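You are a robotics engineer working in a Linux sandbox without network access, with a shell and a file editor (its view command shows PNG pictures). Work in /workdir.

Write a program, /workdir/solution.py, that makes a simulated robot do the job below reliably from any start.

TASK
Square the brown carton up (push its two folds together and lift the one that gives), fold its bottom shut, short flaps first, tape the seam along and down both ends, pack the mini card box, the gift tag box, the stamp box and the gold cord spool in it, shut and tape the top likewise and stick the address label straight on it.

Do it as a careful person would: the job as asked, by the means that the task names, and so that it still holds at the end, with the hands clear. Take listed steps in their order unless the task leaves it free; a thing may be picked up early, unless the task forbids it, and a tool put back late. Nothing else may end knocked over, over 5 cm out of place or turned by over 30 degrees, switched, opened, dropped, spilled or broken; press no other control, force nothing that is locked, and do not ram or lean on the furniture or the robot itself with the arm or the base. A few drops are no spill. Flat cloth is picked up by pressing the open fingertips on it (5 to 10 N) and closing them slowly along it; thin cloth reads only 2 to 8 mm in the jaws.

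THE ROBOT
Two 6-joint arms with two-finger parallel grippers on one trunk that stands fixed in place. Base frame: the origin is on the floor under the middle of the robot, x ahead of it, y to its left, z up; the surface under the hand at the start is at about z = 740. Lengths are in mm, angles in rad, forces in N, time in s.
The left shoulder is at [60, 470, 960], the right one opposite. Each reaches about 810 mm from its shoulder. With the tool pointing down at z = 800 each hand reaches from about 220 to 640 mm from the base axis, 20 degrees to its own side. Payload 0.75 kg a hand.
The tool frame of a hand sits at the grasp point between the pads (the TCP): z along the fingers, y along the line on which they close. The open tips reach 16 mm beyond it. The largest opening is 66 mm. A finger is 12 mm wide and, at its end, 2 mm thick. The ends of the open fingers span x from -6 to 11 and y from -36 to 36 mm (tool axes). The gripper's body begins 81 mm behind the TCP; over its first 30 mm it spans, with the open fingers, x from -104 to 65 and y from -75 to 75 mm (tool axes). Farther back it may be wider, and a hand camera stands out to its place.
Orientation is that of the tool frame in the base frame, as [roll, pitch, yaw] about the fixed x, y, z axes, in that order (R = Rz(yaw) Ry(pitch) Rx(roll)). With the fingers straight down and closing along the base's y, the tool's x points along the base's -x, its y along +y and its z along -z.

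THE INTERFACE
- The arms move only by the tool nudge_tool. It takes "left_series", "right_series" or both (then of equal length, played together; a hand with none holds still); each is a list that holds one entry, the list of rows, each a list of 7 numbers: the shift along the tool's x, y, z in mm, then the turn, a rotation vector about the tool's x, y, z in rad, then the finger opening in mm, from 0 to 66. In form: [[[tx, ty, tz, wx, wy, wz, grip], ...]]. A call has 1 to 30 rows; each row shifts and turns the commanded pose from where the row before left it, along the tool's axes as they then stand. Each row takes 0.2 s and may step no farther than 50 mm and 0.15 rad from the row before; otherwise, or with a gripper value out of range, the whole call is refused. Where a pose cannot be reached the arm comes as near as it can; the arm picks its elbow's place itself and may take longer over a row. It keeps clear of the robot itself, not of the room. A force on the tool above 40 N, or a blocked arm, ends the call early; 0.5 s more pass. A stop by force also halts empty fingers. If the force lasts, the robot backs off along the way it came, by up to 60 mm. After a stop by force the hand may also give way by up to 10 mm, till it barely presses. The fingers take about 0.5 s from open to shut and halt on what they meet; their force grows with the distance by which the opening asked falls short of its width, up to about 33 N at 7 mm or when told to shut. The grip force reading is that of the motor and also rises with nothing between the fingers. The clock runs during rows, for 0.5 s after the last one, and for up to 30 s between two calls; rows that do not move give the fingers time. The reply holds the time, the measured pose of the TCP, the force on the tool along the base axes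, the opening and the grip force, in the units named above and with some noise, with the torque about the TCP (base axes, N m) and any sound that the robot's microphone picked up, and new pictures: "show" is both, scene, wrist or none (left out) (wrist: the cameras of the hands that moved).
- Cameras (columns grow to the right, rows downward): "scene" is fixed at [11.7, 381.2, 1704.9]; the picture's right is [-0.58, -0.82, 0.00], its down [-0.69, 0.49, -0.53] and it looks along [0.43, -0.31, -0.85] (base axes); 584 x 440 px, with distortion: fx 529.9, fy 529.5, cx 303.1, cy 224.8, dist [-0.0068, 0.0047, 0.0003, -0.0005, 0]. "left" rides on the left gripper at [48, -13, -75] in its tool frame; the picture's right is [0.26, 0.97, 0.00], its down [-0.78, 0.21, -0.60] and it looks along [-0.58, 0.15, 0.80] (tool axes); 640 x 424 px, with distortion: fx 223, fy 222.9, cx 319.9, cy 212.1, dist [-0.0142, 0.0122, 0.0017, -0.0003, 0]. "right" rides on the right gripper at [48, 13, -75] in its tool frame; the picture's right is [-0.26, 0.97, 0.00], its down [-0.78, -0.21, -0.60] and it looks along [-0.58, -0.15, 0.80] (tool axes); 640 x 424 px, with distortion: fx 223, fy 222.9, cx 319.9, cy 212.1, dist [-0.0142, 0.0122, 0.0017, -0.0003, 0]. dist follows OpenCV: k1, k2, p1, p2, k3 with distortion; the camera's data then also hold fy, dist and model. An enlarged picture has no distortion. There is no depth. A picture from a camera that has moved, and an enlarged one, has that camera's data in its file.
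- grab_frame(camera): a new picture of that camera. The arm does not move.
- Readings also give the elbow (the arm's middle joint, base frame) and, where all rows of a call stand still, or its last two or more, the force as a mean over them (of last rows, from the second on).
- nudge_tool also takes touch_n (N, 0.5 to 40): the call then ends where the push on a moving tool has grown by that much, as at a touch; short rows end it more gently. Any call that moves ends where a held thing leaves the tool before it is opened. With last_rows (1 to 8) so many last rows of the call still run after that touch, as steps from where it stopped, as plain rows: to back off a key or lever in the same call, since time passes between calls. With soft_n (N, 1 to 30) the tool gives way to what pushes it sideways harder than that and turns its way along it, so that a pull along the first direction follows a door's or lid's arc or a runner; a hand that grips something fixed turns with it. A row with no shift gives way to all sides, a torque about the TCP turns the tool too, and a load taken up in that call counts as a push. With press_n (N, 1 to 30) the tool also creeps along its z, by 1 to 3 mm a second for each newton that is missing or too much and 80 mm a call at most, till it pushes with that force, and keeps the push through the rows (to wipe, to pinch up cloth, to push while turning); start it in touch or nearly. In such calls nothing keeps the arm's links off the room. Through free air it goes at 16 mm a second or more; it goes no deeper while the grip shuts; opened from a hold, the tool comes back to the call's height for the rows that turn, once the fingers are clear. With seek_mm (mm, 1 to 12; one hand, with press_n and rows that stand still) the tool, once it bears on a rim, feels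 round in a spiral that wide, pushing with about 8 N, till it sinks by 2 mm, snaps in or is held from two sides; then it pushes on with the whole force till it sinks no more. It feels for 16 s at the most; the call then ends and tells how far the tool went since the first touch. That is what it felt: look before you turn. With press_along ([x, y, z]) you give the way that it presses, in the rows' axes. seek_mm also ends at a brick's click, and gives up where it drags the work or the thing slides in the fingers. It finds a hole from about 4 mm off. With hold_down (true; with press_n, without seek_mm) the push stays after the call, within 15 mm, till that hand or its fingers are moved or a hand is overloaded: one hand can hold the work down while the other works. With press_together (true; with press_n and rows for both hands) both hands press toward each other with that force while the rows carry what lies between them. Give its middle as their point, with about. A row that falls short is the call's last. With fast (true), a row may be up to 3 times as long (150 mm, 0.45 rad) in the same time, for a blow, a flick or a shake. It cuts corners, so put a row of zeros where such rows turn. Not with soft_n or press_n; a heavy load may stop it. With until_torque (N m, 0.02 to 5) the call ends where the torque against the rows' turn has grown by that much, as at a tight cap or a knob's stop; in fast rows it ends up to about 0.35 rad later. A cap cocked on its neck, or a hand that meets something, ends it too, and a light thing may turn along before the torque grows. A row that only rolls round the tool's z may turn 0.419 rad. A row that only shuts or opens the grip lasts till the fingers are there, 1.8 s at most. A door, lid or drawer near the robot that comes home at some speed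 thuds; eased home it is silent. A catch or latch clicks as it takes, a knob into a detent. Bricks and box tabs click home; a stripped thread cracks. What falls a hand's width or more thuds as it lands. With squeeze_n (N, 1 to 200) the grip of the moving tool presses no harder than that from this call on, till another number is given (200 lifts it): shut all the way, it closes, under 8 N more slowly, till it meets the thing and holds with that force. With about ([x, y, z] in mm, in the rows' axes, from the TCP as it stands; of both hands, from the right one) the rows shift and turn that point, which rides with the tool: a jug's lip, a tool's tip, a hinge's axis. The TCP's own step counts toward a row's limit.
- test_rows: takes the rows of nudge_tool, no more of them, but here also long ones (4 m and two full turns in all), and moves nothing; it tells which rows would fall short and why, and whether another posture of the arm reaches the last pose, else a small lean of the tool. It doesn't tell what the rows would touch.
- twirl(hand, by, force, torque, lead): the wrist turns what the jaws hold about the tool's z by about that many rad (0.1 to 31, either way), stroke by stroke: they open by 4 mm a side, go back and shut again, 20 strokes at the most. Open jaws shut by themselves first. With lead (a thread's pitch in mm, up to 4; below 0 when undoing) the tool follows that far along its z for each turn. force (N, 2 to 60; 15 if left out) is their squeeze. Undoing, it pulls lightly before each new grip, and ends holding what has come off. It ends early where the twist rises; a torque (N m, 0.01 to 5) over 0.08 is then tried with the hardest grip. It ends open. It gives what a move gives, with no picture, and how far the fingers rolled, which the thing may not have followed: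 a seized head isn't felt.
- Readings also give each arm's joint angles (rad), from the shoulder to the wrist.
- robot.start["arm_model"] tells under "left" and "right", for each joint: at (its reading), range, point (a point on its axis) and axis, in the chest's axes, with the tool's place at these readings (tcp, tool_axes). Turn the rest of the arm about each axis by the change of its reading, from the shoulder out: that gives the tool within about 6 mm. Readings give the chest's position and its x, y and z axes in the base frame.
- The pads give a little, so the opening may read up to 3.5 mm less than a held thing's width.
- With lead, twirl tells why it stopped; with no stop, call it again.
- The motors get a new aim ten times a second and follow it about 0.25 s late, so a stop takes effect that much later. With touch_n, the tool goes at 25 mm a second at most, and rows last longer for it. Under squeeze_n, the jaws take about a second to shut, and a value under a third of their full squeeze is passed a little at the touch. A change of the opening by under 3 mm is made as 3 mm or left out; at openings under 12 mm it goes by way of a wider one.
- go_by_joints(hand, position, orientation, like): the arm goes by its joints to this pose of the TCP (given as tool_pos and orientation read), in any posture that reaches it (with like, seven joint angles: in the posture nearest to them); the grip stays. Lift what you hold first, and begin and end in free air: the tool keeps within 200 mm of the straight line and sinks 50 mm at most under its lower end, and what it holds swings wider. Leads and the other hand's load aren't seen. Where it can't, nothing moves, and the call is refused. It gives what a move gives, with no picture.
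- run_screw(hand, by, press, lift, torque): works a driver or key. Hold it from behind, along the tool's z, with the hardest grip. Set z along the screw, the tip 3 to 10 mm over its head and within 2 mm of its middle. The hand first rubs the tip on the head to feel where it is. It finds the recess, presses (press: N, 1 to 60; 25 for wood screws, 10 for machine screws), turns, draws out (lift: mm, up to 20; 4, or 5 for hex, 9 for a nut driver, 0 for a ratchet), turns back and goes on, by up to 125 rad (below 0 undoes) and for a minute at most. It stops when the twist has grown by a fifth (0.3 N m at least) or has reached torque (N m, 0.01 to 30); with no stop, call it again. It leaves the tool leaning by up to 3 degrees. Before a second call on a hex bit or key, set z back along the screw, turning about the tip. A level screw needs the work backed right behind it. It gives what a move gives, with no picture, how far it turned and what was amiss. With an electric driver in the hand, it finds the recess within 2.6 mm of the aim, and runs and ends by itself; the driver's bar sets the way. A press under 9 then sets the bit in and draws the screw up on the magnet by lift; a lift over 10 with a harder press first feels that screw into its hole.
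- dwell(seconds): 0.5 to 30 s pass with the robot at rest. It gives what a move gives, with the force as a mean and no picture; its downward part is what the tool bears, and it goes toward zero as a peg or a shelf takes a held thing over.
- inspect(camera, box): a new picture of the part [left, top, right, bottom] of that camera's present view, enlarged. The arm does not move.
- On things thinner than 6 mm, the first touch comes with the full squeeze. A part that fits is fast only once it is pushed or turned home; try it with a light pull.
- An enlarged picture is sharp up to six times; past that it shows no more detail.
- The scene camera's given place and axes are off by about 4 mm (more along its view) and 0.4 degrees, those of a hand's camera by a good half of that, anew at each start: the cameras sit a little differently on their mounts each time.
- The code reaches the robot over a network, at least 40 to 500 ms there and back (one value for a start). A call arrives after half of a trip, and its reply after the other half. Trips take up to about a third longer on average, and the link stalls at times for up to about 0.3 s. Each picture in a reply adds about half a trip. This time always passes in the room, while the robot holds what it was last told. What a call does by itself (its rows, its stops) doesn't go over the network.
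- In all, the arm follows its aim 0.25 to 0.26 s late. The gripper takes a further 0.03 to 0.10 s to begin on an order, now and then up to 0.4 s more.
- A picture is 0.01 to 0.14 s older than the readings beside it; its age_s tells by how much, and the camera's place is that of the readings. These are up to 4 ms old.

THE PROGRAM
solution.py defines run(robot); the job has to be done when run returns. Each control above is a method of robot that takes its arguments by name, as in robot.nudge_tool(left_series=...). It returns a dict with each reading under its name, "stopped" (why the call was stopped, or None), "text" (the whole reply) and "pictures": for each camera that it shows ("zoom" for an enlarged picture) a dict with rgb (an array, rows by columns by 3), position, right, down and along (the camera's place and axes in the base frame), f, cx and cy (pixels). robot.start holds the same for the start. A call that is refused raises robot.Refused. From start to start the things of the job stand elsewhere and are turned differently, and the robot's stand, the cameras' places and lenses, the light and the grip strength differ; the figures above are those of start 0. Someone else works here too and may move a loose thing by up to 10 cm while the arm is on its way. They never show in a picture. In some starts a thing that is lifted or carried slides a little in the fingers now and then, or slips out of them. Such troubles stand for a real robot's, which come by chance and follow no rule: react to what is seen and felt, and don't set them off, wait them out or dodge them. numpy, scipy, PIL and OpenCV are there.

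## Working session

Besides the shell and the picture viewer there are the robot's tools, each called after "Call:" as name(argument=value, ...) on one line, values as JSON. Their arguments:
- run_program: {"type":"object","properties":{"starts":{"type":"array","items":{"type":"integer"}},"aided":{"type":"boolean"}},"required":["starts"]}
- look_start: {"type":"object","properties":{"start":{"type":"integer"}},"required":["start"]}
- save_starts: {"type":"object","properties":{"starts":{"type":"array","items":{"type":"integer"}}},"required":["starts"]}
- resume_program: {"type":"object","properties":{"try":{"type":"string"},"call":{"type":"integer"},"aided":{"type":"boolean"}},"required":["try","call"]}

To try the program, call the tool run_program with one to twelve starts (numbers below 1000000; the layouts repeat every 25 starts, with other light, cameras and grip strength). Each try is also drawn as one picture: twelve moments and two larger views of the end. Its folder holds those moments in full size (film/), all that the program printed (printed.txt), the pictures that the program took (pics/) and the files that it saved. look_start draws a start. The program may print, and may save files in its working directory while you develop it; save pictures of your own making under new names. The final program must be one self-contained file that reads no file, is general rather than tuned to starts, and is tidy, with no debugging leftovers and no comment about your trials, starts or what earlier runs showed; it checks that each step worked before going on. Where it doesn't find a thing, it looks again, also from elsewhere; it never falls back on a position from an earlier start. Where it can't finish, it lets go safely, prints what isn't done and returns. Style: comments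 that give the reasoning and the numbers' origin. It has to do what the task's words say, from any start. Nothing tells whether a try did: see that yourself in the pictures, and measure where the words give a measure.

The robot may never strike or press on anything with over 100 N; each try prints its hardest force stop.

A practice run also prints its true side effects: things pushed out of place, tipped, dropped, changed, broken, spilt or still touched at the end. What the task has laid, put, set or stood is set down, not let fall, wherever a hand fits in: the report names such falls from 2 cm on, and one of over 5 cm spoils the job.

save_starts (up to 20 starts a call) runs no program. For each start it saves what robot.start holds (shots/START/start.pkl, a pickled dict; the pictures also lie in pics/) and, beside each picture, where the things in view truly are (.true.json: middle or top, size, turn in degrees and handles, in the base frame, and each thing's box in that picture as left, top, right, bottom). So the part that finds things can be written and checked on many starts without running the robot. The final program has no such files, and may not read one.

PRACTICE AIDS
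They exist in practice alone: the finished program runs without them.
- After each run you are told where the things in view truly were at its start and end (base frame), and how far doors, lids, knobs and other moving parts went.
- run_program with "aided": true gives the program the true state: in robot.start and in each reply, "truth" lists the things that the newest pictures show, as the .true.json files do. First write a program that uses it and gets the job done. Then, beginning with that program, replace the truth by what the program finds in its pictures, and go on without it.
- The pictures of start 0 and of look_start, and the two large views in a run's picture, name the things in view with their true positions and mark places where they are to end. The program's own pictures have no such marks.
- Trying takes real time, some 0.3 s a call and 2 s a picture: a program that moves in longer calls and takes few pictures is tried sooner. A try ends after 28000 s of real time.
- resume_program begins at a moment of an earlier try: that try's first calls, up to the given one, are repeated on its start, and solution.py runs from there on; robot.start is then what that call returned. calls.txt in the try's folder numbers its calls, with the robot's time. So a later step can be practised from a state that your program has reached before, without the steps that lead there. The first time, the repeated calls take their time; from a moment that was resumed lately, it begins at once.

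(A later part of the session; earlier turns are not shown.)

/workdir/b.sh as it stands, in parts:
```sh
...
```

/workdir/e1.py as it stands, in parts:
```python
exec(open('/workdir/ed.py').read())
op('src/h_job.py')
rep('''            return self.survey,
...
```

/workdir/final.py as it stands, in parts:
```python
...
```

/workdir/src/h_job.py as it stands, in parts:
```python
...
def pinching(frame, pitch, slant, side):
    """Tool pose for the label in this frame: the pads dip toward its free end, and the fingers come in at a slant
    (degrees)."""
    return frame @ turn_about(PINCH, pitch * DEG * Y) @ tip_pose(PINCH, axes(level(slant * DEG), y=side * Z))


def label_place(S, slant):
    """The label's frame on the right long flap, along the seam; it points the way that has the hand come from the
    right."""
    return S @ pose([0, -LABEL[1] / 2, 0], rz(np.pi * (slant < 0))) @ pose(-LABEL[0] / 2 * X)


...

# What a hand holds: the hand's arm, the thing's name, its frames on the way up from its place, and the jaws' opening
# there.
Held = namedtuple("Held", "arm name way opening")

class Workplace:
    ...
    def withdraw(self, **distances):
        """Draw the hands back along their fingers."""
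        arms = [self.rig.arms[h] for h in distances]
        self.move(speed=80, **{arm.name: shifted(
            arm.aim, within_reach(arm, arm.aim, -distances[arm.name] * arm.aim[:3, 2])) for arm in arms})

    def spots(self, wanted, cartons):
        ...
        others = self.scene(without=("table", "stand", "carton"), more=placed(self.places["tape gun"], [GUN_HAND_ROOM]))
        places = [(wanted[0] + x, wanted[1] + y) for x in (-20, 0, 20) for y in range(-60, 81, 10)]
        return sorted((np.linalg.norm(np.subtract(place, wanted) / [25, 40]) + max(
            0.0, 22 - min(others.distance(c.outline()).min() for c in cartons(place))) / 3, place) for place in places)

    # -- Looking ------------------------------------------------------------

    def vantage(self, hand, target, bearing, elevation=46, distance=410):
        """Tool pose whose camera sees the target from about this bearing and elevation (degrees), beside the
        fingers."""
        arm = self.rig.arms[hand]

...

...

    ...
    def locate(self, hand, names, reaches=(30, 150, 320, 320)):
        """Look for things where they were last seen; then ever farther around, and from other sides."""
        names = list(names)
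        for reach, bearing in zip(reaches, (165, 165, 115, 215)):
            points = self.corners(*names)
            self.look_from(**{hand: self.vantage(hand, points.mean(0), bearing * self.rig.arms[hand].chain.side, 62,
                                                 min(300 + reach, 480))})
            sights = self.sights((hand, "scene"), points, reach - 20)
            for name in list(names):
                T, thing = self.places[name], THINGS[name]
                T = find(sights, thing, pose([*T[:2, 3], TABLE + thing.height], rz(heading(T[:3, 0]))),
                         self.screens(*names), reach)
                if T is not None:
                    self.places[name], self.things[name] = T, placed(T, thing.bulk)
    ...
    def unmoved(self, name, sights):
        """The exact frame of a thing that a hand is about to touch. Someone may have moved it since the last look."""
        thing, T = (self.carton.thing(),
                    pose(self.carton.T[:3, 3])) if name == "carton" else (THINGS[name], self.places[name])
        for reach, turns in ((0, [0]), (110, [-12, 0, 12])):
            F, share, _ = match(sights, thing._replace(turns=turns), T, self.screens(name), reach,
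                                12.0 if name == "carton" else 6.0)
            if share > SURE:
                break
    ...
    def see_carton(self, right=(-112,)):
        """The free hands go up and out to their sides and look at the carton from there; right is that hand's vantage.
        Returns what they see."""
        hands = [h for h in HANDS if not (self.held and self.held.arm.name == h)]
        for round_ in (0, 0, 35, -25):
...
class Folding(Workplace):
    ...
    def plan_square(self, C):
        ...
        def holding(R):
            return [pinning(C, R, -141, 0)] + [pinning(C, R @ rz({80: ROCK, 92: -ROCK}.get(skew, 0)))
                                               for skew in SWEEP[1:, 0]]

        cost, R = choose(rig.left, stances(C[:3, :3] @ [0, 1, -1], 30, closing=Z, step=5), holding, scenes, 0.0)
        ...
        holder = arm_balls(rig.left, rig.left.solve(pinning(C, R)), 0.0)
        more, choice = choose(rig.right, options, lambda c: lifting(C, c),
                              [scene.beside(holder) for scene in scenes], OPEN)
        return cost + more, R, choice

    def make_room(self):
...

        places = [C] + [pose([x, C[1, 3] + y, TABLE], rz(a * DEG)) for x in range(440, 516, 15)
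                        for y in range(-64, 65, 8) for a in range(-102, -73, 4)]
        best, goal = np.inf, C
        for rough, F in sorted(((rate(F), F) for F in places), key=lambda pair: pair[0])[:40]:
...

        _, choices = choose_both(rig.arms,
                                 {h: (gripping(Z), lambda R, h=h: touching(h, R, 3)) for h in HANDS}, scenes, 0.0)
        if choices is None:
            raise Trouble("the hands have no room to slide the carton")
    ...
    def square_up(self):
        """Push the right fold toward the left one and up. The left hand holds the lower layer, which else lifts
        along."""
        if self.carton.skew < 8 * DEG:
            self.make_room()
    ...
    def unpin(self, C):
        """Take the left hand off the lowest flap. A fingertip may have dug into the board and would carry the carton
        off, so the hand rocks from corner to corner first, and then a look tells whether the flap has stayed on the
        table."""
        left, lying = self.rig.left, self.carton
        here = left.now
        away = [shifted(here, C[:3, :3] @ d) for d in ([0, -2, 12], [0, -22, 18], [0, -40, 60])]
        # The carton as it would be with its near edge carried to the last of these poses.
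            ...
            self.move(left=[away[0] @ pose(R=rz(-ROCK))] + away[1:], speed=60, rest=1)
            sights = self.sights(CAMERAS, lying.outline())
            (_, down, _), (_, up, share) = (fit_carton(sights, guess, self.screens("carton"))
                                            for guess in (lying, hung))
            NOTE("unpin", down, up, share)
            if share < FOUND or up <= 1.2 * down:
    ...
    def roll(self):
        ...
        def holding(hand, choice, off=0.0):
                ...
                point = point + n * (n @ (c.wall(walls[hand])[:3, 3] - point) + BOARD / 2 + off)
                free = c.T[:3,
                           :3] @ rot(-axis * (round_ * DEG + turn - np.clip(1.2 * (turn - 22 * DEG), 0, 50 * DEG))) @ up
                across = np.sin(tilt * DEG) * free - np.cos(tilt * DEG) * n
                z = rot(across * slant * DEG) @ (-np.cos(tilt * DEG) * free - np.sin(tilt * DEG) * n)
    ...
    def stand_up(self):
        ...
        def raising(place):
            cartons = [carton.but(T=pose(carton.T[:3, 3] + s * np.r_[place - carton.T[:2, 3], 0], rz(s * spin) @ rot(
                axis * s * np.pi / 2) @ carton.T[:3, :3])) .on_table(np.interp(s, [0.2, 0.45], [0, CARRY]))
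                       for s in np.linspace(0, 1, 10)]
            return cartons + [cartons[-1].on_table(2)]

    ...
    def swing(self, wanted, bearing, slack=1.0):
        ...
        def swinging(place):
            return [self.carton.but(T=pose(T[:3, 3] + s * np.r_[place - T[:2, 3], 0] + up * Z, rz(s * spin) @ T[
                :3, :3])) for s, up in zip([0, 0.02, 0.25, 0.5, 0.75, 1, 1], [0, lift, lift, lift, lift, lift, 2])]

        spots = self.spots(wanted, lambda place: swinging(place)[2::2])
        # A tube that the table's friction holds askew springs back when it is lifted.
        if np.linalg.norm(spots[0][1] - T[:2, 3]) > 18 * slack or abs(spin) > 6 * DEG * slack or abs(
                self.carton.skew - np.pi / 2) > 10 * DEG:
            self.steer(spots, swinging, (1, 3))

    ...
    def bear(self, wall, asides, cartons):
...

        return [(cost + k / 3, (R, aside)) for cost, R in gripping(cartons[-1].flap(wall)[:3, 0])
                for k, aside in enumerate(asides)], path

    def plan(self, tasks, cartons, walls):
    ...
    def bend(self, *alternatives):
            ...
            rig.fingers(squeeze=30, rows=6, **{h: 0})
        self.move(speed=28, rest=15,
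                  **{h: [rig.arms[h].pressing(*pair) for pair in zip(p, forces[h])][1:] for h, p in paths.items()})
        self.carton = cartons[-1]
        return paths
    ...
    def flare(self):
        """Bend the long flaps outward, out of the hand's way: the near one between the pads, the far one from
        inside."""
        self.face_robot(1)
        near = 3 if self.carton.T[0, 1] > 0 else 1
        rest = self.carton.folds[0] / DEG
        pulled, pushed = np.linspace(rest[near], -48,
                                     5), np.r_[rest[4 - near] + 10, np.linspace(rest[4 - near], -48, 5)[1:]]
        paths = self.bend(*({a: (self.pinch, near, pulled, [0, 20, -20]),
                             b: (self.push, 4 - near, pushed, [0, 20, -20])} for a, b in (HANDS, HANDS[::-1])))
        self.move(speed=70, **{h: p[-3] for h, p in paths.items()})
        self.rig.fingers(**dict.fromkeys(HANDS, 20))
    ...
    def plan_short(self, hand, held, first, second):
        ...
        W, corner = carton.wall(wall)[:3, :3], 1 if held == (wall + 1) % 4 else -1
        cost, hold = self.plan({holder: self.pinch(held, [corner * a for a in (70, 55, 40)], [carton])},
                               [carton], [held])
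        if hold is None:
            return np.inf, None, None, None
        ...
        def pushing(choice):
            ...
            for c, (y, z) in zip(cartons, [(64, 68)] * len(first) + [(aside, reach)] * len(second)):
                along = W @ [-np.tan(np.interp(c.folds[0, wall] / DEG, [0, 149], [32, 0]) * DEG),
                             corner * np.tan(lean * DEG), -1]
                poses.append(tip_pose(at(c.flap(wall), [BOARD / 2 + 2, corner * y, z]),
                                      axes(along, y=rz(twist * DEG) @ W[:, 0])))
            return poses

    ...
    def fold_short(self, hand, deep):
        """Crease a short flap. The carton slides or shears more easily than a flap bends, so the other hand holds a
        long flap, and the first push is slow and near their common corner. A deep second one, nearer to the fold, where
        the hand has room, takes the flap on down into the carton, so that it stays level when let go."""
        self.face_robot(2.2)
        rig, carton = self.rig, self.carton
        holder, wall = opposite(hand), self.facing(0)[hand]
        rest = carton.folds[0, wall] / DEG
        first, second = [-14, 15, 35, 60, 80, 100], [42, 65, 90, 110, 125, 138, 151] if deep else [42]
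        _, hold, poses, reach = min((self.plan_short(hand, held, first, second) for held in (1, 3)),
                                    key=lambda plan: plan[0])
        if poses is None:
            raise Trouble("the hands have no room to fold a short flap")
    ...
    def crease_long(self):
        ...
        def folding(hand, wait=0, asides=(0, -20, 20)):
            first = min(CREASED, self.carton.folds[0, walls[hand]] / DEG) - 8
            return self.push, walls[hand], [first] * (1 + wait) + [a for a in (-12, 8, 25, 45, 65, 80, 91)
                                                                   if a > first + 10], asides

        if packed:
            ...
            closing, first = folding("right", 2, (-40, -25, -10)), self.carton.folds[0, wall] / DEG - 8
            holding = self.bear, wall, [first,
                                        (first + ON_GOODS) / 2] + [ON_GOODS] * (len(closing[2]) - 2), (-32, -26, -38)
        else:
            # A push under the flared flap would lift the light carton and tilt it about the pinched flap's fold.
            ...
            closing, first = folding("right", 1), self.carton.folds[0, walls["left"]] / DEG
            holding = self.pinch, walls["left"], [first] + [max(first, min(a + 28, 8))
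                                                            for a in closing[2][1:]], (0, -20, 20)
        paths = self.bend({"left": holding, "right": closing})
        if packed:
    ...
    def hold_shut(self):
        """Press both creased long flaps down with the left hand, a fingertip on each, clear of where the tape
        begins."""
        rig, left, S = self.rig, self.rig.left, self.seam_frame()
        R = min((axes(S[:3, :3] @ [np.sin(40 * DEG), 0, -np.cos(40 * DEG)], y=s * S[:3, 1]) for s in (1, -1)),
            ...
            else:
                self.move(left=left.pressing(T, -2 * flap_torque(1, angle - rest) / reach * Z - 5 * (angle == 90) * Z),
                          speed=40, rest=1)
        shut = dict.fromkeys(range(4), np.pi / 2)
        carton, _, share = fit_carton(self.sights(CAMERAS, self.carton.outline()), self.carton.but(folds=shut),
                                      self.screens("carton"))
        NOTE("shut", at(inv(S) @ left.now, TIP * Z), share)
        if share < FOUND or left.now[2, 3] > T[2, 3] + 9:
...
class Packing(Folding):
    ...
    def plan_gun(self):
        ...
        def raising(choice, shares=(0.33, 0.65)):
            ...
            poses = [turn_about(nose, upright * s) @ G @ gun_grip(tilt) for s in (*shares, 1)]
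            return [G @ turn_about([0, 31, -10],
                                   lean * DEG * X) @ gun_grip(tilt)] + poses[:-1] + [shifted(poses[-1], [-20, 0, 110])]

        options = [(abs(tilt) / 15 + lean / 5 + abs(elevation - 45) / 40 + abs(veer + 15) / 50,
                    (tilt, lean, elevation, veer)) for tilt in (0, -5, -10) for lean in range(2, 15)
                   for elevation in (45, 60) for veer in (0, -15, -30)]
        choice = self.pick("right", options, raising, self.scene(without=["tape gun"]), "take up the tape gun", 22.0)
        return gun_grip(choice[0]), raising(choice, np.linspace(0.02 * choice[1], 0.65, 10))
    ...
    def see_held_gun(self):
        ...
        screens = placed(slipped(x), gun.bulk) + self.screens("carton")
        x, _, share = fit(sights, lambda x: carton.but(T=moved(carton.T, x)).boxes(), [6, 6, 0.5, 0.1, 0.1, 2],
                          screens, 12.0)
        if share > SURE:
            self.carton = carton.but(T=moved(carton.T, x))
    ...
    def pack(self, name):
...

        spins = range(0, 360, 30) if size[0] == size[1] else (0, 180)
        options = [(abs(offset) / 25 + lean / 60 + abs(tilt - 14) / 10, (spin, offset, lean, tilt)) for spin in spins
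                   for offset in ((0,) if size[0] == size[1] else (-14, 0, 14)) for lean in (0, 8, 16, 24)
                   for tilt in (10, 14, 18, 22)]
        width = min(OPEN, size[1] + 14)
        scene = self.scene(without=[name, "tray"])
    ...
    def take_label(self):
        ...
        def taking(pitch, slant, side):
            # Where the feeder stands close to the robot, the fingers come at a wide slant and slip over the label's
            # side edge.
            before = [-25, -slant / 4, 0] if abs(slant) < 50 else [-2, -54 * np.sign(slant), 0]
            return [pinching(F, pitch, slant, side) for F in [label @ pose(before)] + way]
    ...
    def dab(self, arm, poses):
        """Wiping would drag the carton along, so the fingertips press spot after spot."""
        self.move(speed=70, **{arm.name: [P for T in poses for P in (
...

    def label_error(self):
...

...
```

```bash
cd /workdir; cat > /tmp/e3.py <<'EOF'
exec(open('/workdir/ed.py').read())
op('src/h_job.py')
rep('''    """Tool pose for the label in this frame: the pads dip toward its free end, and the fingers come in at a slant
    (degrees)."""
''','''    """Tool pose for the label in this frame: the pads dip toward its free end and come in at a slant (degrees)."""
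''')
rep('''    """The label's frame on the right long flap, along the seam; it points the way that has the hand come from the
    right."""
''','''    """The label's frame on the right long flap, along the seam, so turned that the hand comes from the right."""
''')
rep('''# What a hand holds: the hand's arm, the thing's name, its frames on the way up from its place, and the jaws' opening
# there.
''','''# What a hand holds: the arm, the thing's name, its frames on the way up from its place, and the jaws' opening there.
''')
rep('''        arms = [self.rig.arms[h] for h in distances]
        self.move(speed=80, **{arm.name: shifted(
            arm.aim, within_reach(arm, arm.aim, -distances[arm.name] * arm.aim[:3, 2])) for arm in arms})
''','''        self.move(speed=80, **{h: shifted(arm.aim, within_reach(arm, arm.aim, -distances[h] * arm.aim[:3, 2]))
                               for h, arm in self.rig.arms.items() if h in distances})
''')
rep('''        places = [(wanted[0] + x, wanted[1] + y) for x in (-20, 0, 20) for y in range(-60, 81, 10)]
        return sorted((np.linalg.norm(np.subtract(place, wanted) / [25, 40]) + max(
            0.0, 22 - min(others.distance(c.outline()).min() for c in cartons(place))) / 3, place) for place in places)
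''','''        places = [(wanted[0] + x, wanted[1] + y) for x in (-20, 0, 20) for y in range(-60, 81, 10)]

        def cost(place):
            room = min(others.distance(c.outline()).min() for c in cartons(place))
            return np.linalg.norm(np.subtract(place, wanted) / [25, 40]) + max(0.0, 22 - room) / 3

        return sorted((cost(place), place) for place in places)
''')
rep('''        """Tool pose whose camera sees the target from about this bearing and elevation (degrees), beside the
        fingers."""
''','''        """Tool pose whose camera sees the target past the fingers, from about this bearing and elevation (degrees)."""
''')
rep('''        names = list(names)
        for reach, bearing in zip(reaches, (165, 165, 115, 215)):
            points = self.corners(*names)
            self.look_from(**{hand: self.vantage(hand, points.mean(0), bearing * self.rig.arms[hand].chain.side, 62,
                                                 min(300 + reach, 480))})
''','''        names, side = list(names), self.rig.arms[hand].chain.side
        for reach, bearing in zip(reaches, (165, 165, 115, 215)):
            points = self.corners(*names)
            self.look_from(**{hand: self.vantage(hand, points.mean(0), bearing * side, 62, min(300 + reach, 480))})
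''')
rep('''                T = find(sights, thing, pose([*T[:2, 3], TABLE + thing.height], rz(heading(T[:3, 0]))),
                         self.screens(*names), reach)
''','''                guess = pose([*T[:2, 3], TABLE + thing.height], rz(heading(T[:3, 0])))
                T = find(sights, thing, guess, self.screens(*names), reach)
''')
rep('''        thing, T = (self.carton.thing(),
                    pose(self.carton.T[:3, 3])) if name == "carton" else (THINGS[name], self.places[name])
        for reach, turns in ((0, [0]), (110, [-12, 0, 12])):
            F, share, _ = match(sights, thing._replace(turns=turns), T, self.screens(name), reach,
                                12.0 if name == "carton" else 6.0)
''','''        if name == "carton":
            thing, T, step = self.carton.thing(), pose(self.carton.T[:3, 3]), 12.0
        else:
            thing, T, step = THINGS[name], self.places[name], 6.0
        for reach, turns in ((0, [0]), (110, [-12, 0, 12])):
            F, share, _ = match(sights, thing._replace(turns=turns), T, self.screens(name), reach, step)
''')
rep('''        """The free hands go up and out to their sides and look at the carton from there; right is that hand's vantage.
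        Returns what they see."""
''','''        """Measure the carton, with the free hands up and out at their sides; right is the right hand's vantage.

        Returns what the cameras see from there.
        """
''')
rep('''            return [pinning(C, R, -141, 0)] + [pinning(C, R @ rz({80: ROCK, 92: -ROCK}.get(skew, 0)))
                                               for skew in SWEEP[1:, 0]]
''','''            rocks = [{80: ROCK, 92: -ROCK}.get(skew, 0) for skew in SWEEP[1:, 0]]
            return [pinning(C, R, -141, 0)] + [pinning(C, R @ rz(rock)) for rock in rocks]
''')
rep('''        more, choice = choose(rig.right, options, lambda c: lifting(C, c),
                              [scene.beside(holder) for scene in scenes], OPEN)
''','''        scenes = [scene.beside(holder) for scene in scenes]
        more, choice = choose(rig.right, options, lambda c: lifting(C, c), scenes, OPEN)
''')
rep('''        places = [C] + [pose([x, C[1, 3] + y, TABLE], rz(a * DEG)) for x in range(440, 516, 15)
                        for y in range(-64, 65, 8) for a in range(-102, -73, 4)]
''','''        places = [C] + [pose([x, C[1, 3] + y, TABLE], rz(a * DEG))
                        for x in range(440, 516, 15) for y in range(-64, 65, 8) for a in range(-102, -73, 4)]
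''')
rep('''        _, choices = choose_both(rig.arms,
                                 {h: (gripping(Z), lambda R, h=h: touching(h, R, 3)) for h in HANDS}, scenes, 0.0)
''','''        tasks = {h: (gripping(Z), lambda R, h=h: touching(h, R, 3)) for h in HANDS}
        _, choices = choose_both(rig.arms, tasks, scenes, 0.0)
''')
rep('''        """Push the right fold toward the left one and up. The left hand holds the lower layer, which else lifts
        along."""
''','''        """Push the right fold toward the left one and up. The left hand keeps the lower layer from lifting along."""
''')
rep('''        """Take the left hand off the lowest flap. A fingertip may have dug into the board and would carry the carton
        off, so the hand rocks from corner to corner first, and then a look tells whether the flap has stayed on the
        table."""
''','''        """Take the left hand off the lowest flap.

        A fingertip may have dug into the board and would carry the carton off, so the hand rocks from corner to corner
        first, and then a look tells whether the flap has stayed on the table.
        """
''')
rep('''            sights = self.sights(CAMERAS, lying.outline())
            (_, down, _), (_, up, share) = (fit_carton(sights, guess, self.screens("carton"))
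                                            for guess in (lying, hung))
''','''            sights = self.sights(CAMERAS, lying.outline())
            _, down, _ = fit_carton(sights, lying, self.screens("carton"))
            _, up, share = fit_carton(sights, hung, self.screens("carton"))
''')
rep('''                free = c.T[:3,
                           :3] @ rot(-axis * (round_ * DEG + turn - np.clip(1.2 * (turn - 22 * DEG), 0, 50 * DEG))) @ up
''','''                followed = np.clip(1.2 * (turn - 22 * DEG), 0, 50 * DEG)    # keeps the free finger off the carton
                free = c.T[:3, :3] @ rot(-axis * (round_ * DEG + turn - followed)) @ up
''')
rep('''            cartons = [carton.but(T=pose(carton.T[:3, 3] + s * np.r_[place - carton.T[:2, 3], 0], rz(s * spin) @ rot(
                axis * s * np.pi / 2) @ carton.T[:3, :3])) .on_table(np.interp(s, [0.2, 0.45], [0, CARRY]))
                       for s in np.linspace(0, 1, 10)]
''','''            shift, cartons = np.r_[place - carton.T[:2, 3], 0], []
            for s in np.linspace(0, 1, 10):
                T = pose(carton.T[:3, 3] + s * shift, rz(s * spin) @ rot(axis * s * np.pi / 2) @ carton.T[:3, :3])
                cartons.append(carton.but(T=T).on_table(np.interp(s, [0.2, 0.45], [0, CARRY])))
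''')
rep('''            return [self.carton.but(T=pose(T[:3, 3] + s * np.r_[place - T[:2, 3], 0] + up * Z, rz(s * spin) @ T[
                :3, :3])) for s, up in zip([0, 0.02, 0.25, 0.5, 0.75, 1, 1], [0, lift, lift, lift, lift, lift, 2])]
''','''            shift = np.r_[place - T[:2, 3], 0]
            return [self.carton.but(T=pose(T[:3, 3] + s * shift + up * Z, rz(s * spin) @ T[:3, :3]))
                    for s, up in zip([0, 0.02, 0.25, 0.5, 0.75, 1, 1], [0, lift, lift, lift, lift, lift, 2])]
''')
rep('''        # A tube that the table's friction holds askew springs back when it is lifted.
        if np.linalg.norm(spots[0][1] - T[:2, 3]) > 18 * slack or abs(spin) > 6 * DEG * slack or abs(
                self.carton.skew - np.pi / 2) > 10 * DEG:
''','''        misplaced = np.linalg.norm(spots[0][1] - T[:2, 3]) > 18 * slack or abs(spin) > 6 * DEG * slack
        # A tube that the table's friction holds askew springs back when it is lifted.
        if misplaced or abs(self.carton.skew - np.pi / 2) > 10 * DEG:
''')
rep('''        return [(cost + k / 3, (R, aside)) for cost, R in gripping(cartons[-1].flap(wall)[:3, 0])
                for k, aside in enumerate(asides)], path
''','''        return [(cost + k / 3, (R, aside))
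                for cost, R in gripping(cartons[-1].flap(wall)[:3, 0]) for k, aside in enumerate(asides)], path
''')
rep('''        self.move(speed=28, rest=15,
                  **{h: [rig.arms[h].pressing(*pair) for pair in zip(p, forces[h])][1:] for h, p in paths.items()})
''','''        aims = {h: [rig.arms[h].pressing(*pair) for pair in zip(p, forces[h])][1:] for h, p in paths.items()}
        self.move(speed=28, rest=15, **aims)
''')
rep('''        """Bend the long flaps outward, out of the hand's way: the near one between the pads, the far one from
        inside."""
''','''        """Bend the long flaps out of the hands' way: the near one between the pads, the far one from inside."""
''')
rep('''        near = 3 if self.carton.T[0, 1] > 0 else 1
        rest = self.carton.folds[0] / DEG
        pulled, pushed = np.linspace(rest[near], -48,
                                     5), np.r_[rest[4 - near] + 10, np.linspace(rest[4 - near], -48, 5)[1:]]
        paths = self.bend(*({a: (self.pinch, near, pulled, [0, 20, -20]),
                             b: (self.push, 4 - near, pushed, [0, 20, -20])} for a, b in (HANDS, HANDS[::-1])))
''','''        near, far = (3, 1) if self.carton.T[0, 1] > 0 else (1, 3)
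        rest = self.carton.folds[0] / DEG
        pulled = np.linspace(rest[near], -48, 5)
        pushed = np.r_[rest[far] + 10, np.linspace(rest[far], -48, 5)[1:]]
        paths = self.bend(*({a: (self.pinch, near, pulled, [0, 20, -20]), b: (self.push, far, pushed, [0, 20, -20])}
                            for a, b in (HANDS, HANDS[::-1])))
''')
rep('''        cost, hold = self.plan({holder: self.pinch(held, [corner * a for a in (70, 55, 40)], [carton])},
                               [carton], [held])
''','''        holding = self.pinch(held, [corner * a for a in (70, 55, 40)], [carton])
        cost, hold = self.plan({holder: holding}, [carton], [held])
''')
rep('''                along = W @ [-np.tan(np.interp(c.folds[0, wall] / DEG, [0, 149], [32, 0]) * DEG),
                             corner * np.tan(lean * DEG), -1]
                poses.append(tip_pose(at(c.flap(wall), [BOARD / 2 + 2, corner * y, z]),
                                      axes(along, y=rz(twist * DEG) @ W[:, 0])))
''','''                inward = np.interp(c.folds[0, wall] / DEG, [0, 149], [32, 0])
                R = axes(W @ [-np.tan(inward * DEG), corner * np.tan(lean * DEG), -1], y=rz(twist * DEG) @ W[:, 0])
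                poses.append(tip_pose(at(c.flap(wall), [BOARD / 2 + 2, corner * y, z]), R))
''')
rep('''        """Crease a short flap. The carton slides or shears more easily than a flap bends, so the other hand holds a
        long flap, and the first push is slow and near their common corner. A deep second one, nearer to the fold, where
        the hand has room, takes the flap on down into the carton, so that it stays level when let go."""
''','''        """Crease a short flap.

        The carton slides or shears more easily than a flap bends, so the other hand holds a long flap, and the first
        push is slow and near their common corner. A deep second one, nearer to the fold, where the hand has room, takes
        the flap on down into the carton, so that it stays level when let go.
        """
''')
rep('''        _, hold, poses, reach = min((self.plan_short(hand, held, first, second) for held in (1, 3)),
                                    key=lambda plan: plan[0])
''','''        plans = [self.plan_short(hand, held, first, second) for held in (1, 3)]
        _, hold, poses, reach = min(plans, key=lambda plan: plan[0])
''')
rep('''            return self.push, walls[hand], [first] * (1 + wait) + [a for a in (-12, 8, 25, 45, 65, 80, 91)
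                                                                   if a > first + 10], asides
''','''            angles = [first] * (1 + wait) + [a for a in (-12, 8, 25, 45, 65, 80, 91) if a > first + 10]
            return self.push, walls[hand], angles, asides
''')
rep('''            holding = self.bear, wall, [first,
                                        (first + ON_GOODS) / 2] + [ON_GOODS] * (len(closing[2]) - 2), (-32, -26, -38)
''','''            angles = [first, (first + ON_GOODS) / 2] + [ON_GOODS] * (len(closing[2]) - 2)
            holding = self.bear, wall, angles, (-32, -26, -38)
''')
rep('''            holding = self.pinch, walls["left"], [first] + [max(first, min(a + 28, 8))
                                                            for a in closing[2][1:]], (0, -20, 20)
''','''            angles = [first] + [max(first, min(a + 28, 8)) for a in closing[2][1:]]
            holding = self.pinch, walls["left"], angles, (0, -20, 20)
''')
rep('''        """Press both creased long flaps down with the left hand, a fingertip on each, clear of where the tape
        begins."""
''','''        """Press both long flaps down with the left hand, a fingertip on each, clear of where the tape begins."""
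''')
rep('''                self.move(left=left.pressing(T, -2 * flap_torque(1, angle - rest) / reach * Z - 5 * (angle == 90) * Z),
                          speed=40, rest=1)
        shut = dict.fromkeys(range(4), np.pi / 2)
        carton, _, share = fit_carton(self.sights(CAMERAS, self.carton.outline()), self.carton.but(folds=shut),
                                      self.screens("carton"))
''','''                force = 2 * flap_torque(1, angle - rest) / reach + 5 * (angle == 90)
                self.move(left=left.pressing(T, -force * Z), speed=40, rest=1)
        sights, shut = self.sights(CAMERAS, self.carton.outline()), dict.fromkeys(range(4), np.pi / 2)
        carton, _, share = fit_carton(sights, self.carton.but(folds=shut), self.screens("carton"))
''')
rep('''            return [G @ turn_about([0, 31, -10],
                                   lean * DEG * X) @ gun_grip(tilt)] + poses[:-1] + [shifted(poses[-1], [-20, 0, 110])]
''','''            lying = G @ turn_about([0, 31, -10], lean * DEG * X) @ gun_grip(tilt)
            return [lying] + poses[:-1] + [shifted(poses[-1], [-20, 0, 110])]
''')
rep('''        options = [(abs(tilt) / 15 + lean / 5 + abs(elevation - 45) / 40 + abs(veer + 15) / 50,
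                    (tilt, lean, elevation, veer)) for tilt in (0, -5, -10) for lean in range(2, 15)
                   for elevation in (45, 60) for veer in (0, -15, -30)]
''','''        options = [(abs(tilt) / 15 + lean / 5 + abs(rise - 45) / 40 + abs(veer + 15) / 50, (tilt, lean, rise, veer))
                   for tilt in (0, -5, -10) for lean in range(2, 15) for rise in (45, 60) for veer in (0, -15, -30)]
''')
rep('''        x, _, share = fit(sights, lambda x: carton.but(T=moved(carton.T, x)).boxes(), [6, 6, 0.5, 0.1, 0.1, 2],
                          screens, 12.0)
''','''        spread = [6, 6, 0.5, 0.1, 0.1, 2]       # it can only have slid on the table
        x, _, share = fit(sights, lambda x: carton.but(T=moved(carton.T, x)).boxes(), spread, screens, 12.0)
''')
rep('''        options = [(abs(offset) / 25 + lean / 60 + abs(tilt - 14) / 10, (spin, offset, lean, tilt)) for spin in spins
                   for offset in ((0,) if size[0] == size[1] else (-14, 0, 14)) for lean in (0, 8, 16, 24)
                   for tilt in (10, 14, 18, 22)]
''','''        options = [(abs(offset) / 25 + lean / 60 + abs(tilt - 14) / 10, (spin, offset, lean, tilt))
                   for spin in spins for offset in offsets for lean in (0, 8, 16, 24) for tilt in (10, 14, 18, 22)]
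''')
rep('''        spins = range(0, 360, 30) if size[0] == size[1] else (0, 180)
''','''        spins, offsets = (range(0, 360, 30), [0]) if size[0] == size[1] else ((0, 180), (-14, 0, 14))
''')
rep('''            # Where the feeder stands close to the robot, the fingers come at a wide slant and slip over the label's
            # side edge.
''','''            # Where the feeder stands near the robot, the fingers come at a wide slant, over the label's side edge.
''')
rep('''        self.move(speed=70, **{arm.name: [P for T in poses for P in (
            shifted(T, 7 * Z), arm.pressing(T, -6 * Z), arm.pressing(T, -8 * Z), shifted(T, 7 * Z))]})
''','''        path = []
        for T in poses:
            path += [shifted(T, 7 * Z), arm.pressing(T, -6 * Z), arm.pressing(T, -8 * Z), shifted(T, 7 * Z)]
        self.move(speed=70, **{arm.name: path})
''')
rep('''        options = [((lean / 30) ** 2, axes(-Z, y=side * L[:3, 1]) @ ry(lean * DEG)) for lean in range(-40, 41, 10)
                   for side in (1, -1)]
        (_, R), arm = min(((choose(arm, options, lambda R: dabbing(L, R, spots[::7]), self.scene(without=["carton"]),
                                   56.0), arm) for arm in self.rig.arms.values()), key=lambda plan: plan[0][0])
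''','''        options = [((lean / 30) ** 2, axes(-Z, y=side * L[:3, 1]) @ ry(lean * DEG))
                   for lean in range(-40, 41, 10) for side in (1, -1)]
        scene = self.scene(without=["carton"])
        plans = [(*choose(arm, options, lambda R: dabbing(L, R, spots[::7]), scene, 56.0), arm)
                 for arm in self.rig.arms.values()]
        _, R, arm = min(plans, key=lambda plan: plan[0])
''')
rep('''        """After trouble: get clear, see how the carton stands now, and put back what a hand holds, unless it is to keep
        it."""
''','''        """After trouble: get clear, see how the carton stands now, and put back what a hand holds, except `keep`."""
''')
rep('''        # Long flaps wedge fast on short ones that stand 5 degrees above level; the one over the goods is held down
        # instead.
''','''        # Long flaps wedge on short ones that stand 5 degrees above level; the one over the goods is held down instead.
''')
rep('''        parts = [("square the carton up", self.last_seen and abs(self.last_seen.skew / DEG - 90) < 12), (
            "fold and tape the bottom", taped[1]), *(("pack the " + name, name not in self.goods) for name in GOODS),
                 ("shut and tape the top", taped[0]), ("stick the label on", self.done)]
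''','''        parts = [("square the carton up", self.last_seen and abs(self.last_seen.skew / DEG - 90) < 12),
                 ("fold and tape the bottom", taped[1]),
                 *(("pack the " + name, name not in self.goods) for name in GOODS),
                 ("shut and tape the top", taped[0]),
                 ("stick the label on", self.done)]
''')
rep('''        """Every step ends with a look, and the next is chosen by what was seen, so a step that failed is taken
        again."""
''','''        """Every step ends with a look, and the next is chosen by what was seen; so a failed step is taken again."""
''')
rep('''            if tries[stage] > TRIES or not (self.attempt(*step)
                                            or any(self.attempt(self.recover, "label") for _ in range(3))):
''','''            recoveries = (self.attempt(self.recover, "label") for _ in range(3))
            if tries[stage] > TRIES or not (self.attempt(*step) or any(recoveries)):
''')
wr()
EOF
python3 /tmp/e3.py; python3 final.py; cp solution.py /tmp/clean.py; cat syn.log; head -30 fake.py; cat src/x_truth.py | sed -n 60,105p
```

```text
2733 lines; longest 120 over 120: 0
# a stand-in robot without physics: arms go exactly where told, perception is ideal. For checking plans offline.
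exec(open('/workdir/pl.py').read())
class FakeRig(Rig):
    def call(self, control, **kw): return {'stopped': None, 'text': ''}
    def jump(self, h, q): a = self.arms[h]; a.aim_q = q; a.read_q = q - a.offset; return True
    def play(self, joints, **o):
        n = len(next(iter(joints.values()))); self.rows = getattr(self, 'rows', 0) + n + 4 * int(np.ceil(n / 30)); self.heard += 'rip'
        for h, qs in joints.items():
            a = self.arms[h]
            for q in qs:
                if a.chain.room(q) < 0.02: print('  !! limit', h, np.round(q / DEG), [f.name for f in traceback.extract_stack()][-6:-2]); break
            for p, q in zip([a.aim_q] + list(qs), qs):
                if np.abs(p - q).max() > 0.5: print('  !! jump', h, np.round(p / DEG), np.round(q / DEG), [f.name for f in traceback.extract_stack()][-6:-2]); break
            a.aim_q = qs[-1]; a.read_q = qs[-1] - a.offset; a.width = max(a.grip, 20)
        return True
NOISE = [0, np.random.default_rng(0)]
def _fit_carton(sights, c, screens):
    k, r = NOISE
    if k: c = c.but(T=pose(c.T[:3, 3] + k * np.r_[r.normal(0, 6, 2), 0], rz(k * r.normal(0, 2) * DEG) @ c.T[:3, :3]), skew=c.skew + k * r.normal(0, 2) * DEG * (c.skew > 1 and not any(c.taped)))
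    return c, 0, 1.0
fit_carton = _fit_carton
def search_carton(sights, guesses, *a): return guesses[0], 0, 1.0
def find(sights, thing, T, *a): return T
def match(sights, thing, T, *a): return T, 1.0, 0
def fit(sights, f, sig, *a): return np.zeros(len(sig)), 0, 1.0
def tape_gaps(*a): return 0
Job.sights = lambda *a: []
def fake(job): job.rig.__class__ = FakeRig; return job
def ckjob(a):
    p = a.split(':'); return fake(load('runs/%s/ck_%03d.pkl' % (p[0].replace('_', '_start'), int(p[1])))['job'])
def instrument():
    def wrap_(name, after=None, before=None):
        f = getattr(Job, name)
        def g(job, *a, **k):
            if before: before(job, *a)
            r = f(job, *a, **k)
            if after: after(job, r, *a)
            return r
        g.__name__ = name; setattr(Job, name, g)
    def record(job, S, *a):
        R = job.rig.robot; R.fresh = dict(R.since); fr = sys._getframe(2); kind = fr.f_code.co_name
        keep('see_%03d' % R.n, dict(kind=kind, views=[x.view for x in S], truth=R.fresh, job=job))
    def carton(job, r, *a):
        R = job.rig.robot; c = job.carton; out = 'carton [%d] %s' % (R.n, cstr(c).split(' F1')[0])
        if R.fresh:
            t, seen, cost = true_carton(c, R.fresh); e = np.linalg.norm(c.outline() - t.outline(), axis=1).max()
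            out += ' err %.0f' % e + (' TRUE ' + cstr(t, seen) if e > 11 else '')
        print(squeeze(out))
    def located(job, r, hand, names, *a):
        out = 'located [%d]' % job.rig.robot.n
        for n in names:
            F, G = job.places[n], true_frame(n, job.rig.robot.fresh); out += ' %s %s %.0f' % (n[:5], np.round(F[:2, 3]), heading(F[:3, 0]) / DEG)
            if G is not None: out += ' e%s' % np.round(F[:3, 3] - G[:3, 3])
        print(squeeze(out))
    def gun(job, r, *a):
        G = inv(job.seam_frame()) @ job.rig.right.now @ inv(job.grip); out = '   roller [%d] %s axis %s w%.0f' % (job.rig.robot.n, np.round(G[:3, 3]), np.round(G[:3, 2] / DEG), job.rig.right.width)
        g = job.rig.robot.fresh.get('red tape gun')
        if g: out += ' err %s' % np.round(at(G, [[-139, 50, -1], [-233, 33, -1]]) - at(inv(job.seam_frame()), [g['centre'], g['handles'][0]])).ravel()
        print(squeeze(out))
    def step(job, r, *a):
        R = job.rig.robot; keep('ck_%03d' % R.n, dict(job=job, n=R.n, truth=R.truth)); print('== %d %s %s' % (R.n, r[0].__name__, ' '.join(map(str, r[1:]))))
        if STOP and (r[0].__name__, job.carton and job.carton.taped[1]) == STOP: raise Stop
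    wrap_('sights', record); wrap_('see_carton', carton); wrap_('seek_carton', carton); wrap_('hold_shut', carton); wrap_('locate', located); wrap_('see_held_gun', gun); wrap_('next_step', step)
class Stop(Exception): pass

def tail_lengths(S, c):
    top, end, D, out = WALL_HALF[1] + BOARD + 1, LONG / 2 + BOARD + 1, np.arange(6,92,4), ''
    for sg in (1,-1):
      places=np.array([(sg*end,0,top-down) for down in D]); across=np.array([[-4,4,-42,42]]*len(places))
      P=at(c.T,(places[:,None]+across[...,None]*Y).reshape(-1,3))
      for s in S:
        toward = at(inv(c.T), s.view.eye) - places
        if (sg*toward[:,0]>0.25*np.linalg.norm(toward,axis=1))[0] and s.shows(P)[:12].all():
            t=s.tones(P); y=(t@[1,0,-1]).reshape(-1,4); q=y[:,:2].min(1)-y[:,2:].mean(1)
            out+=' %s %.2f %d'%('far' if sg>0 else 'near',q[2:6].min(),D[q>0.5*q[2:8].max()].max() if q[2:8].max()>.1 else 0); break
    return out
```

```bash
cd /workdir; cat > /tmp/e4.py <<'EOF'
exec(open('/workdir/ed.py').read())
op('src/h_job.py')
rep('''    # keeps the free finger off the carton''','''    # of the carton's turn, by the hand''')
wr()
EOF
python3 /tmp/e4.py; sh b.sh; time python3 dall.py 1 0 9 4 | cut -c1-600; cat syn.log
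```

```text
9: square_up(19s) ok 21 steps 5032 rows
4: square_up(square 4.3) square_up(24s) take_label(pick take the label ri 4.5) ok 21 steps 5077 rows
real	1m57.760s
user	1m51.732s
sys	0m2.993s
```

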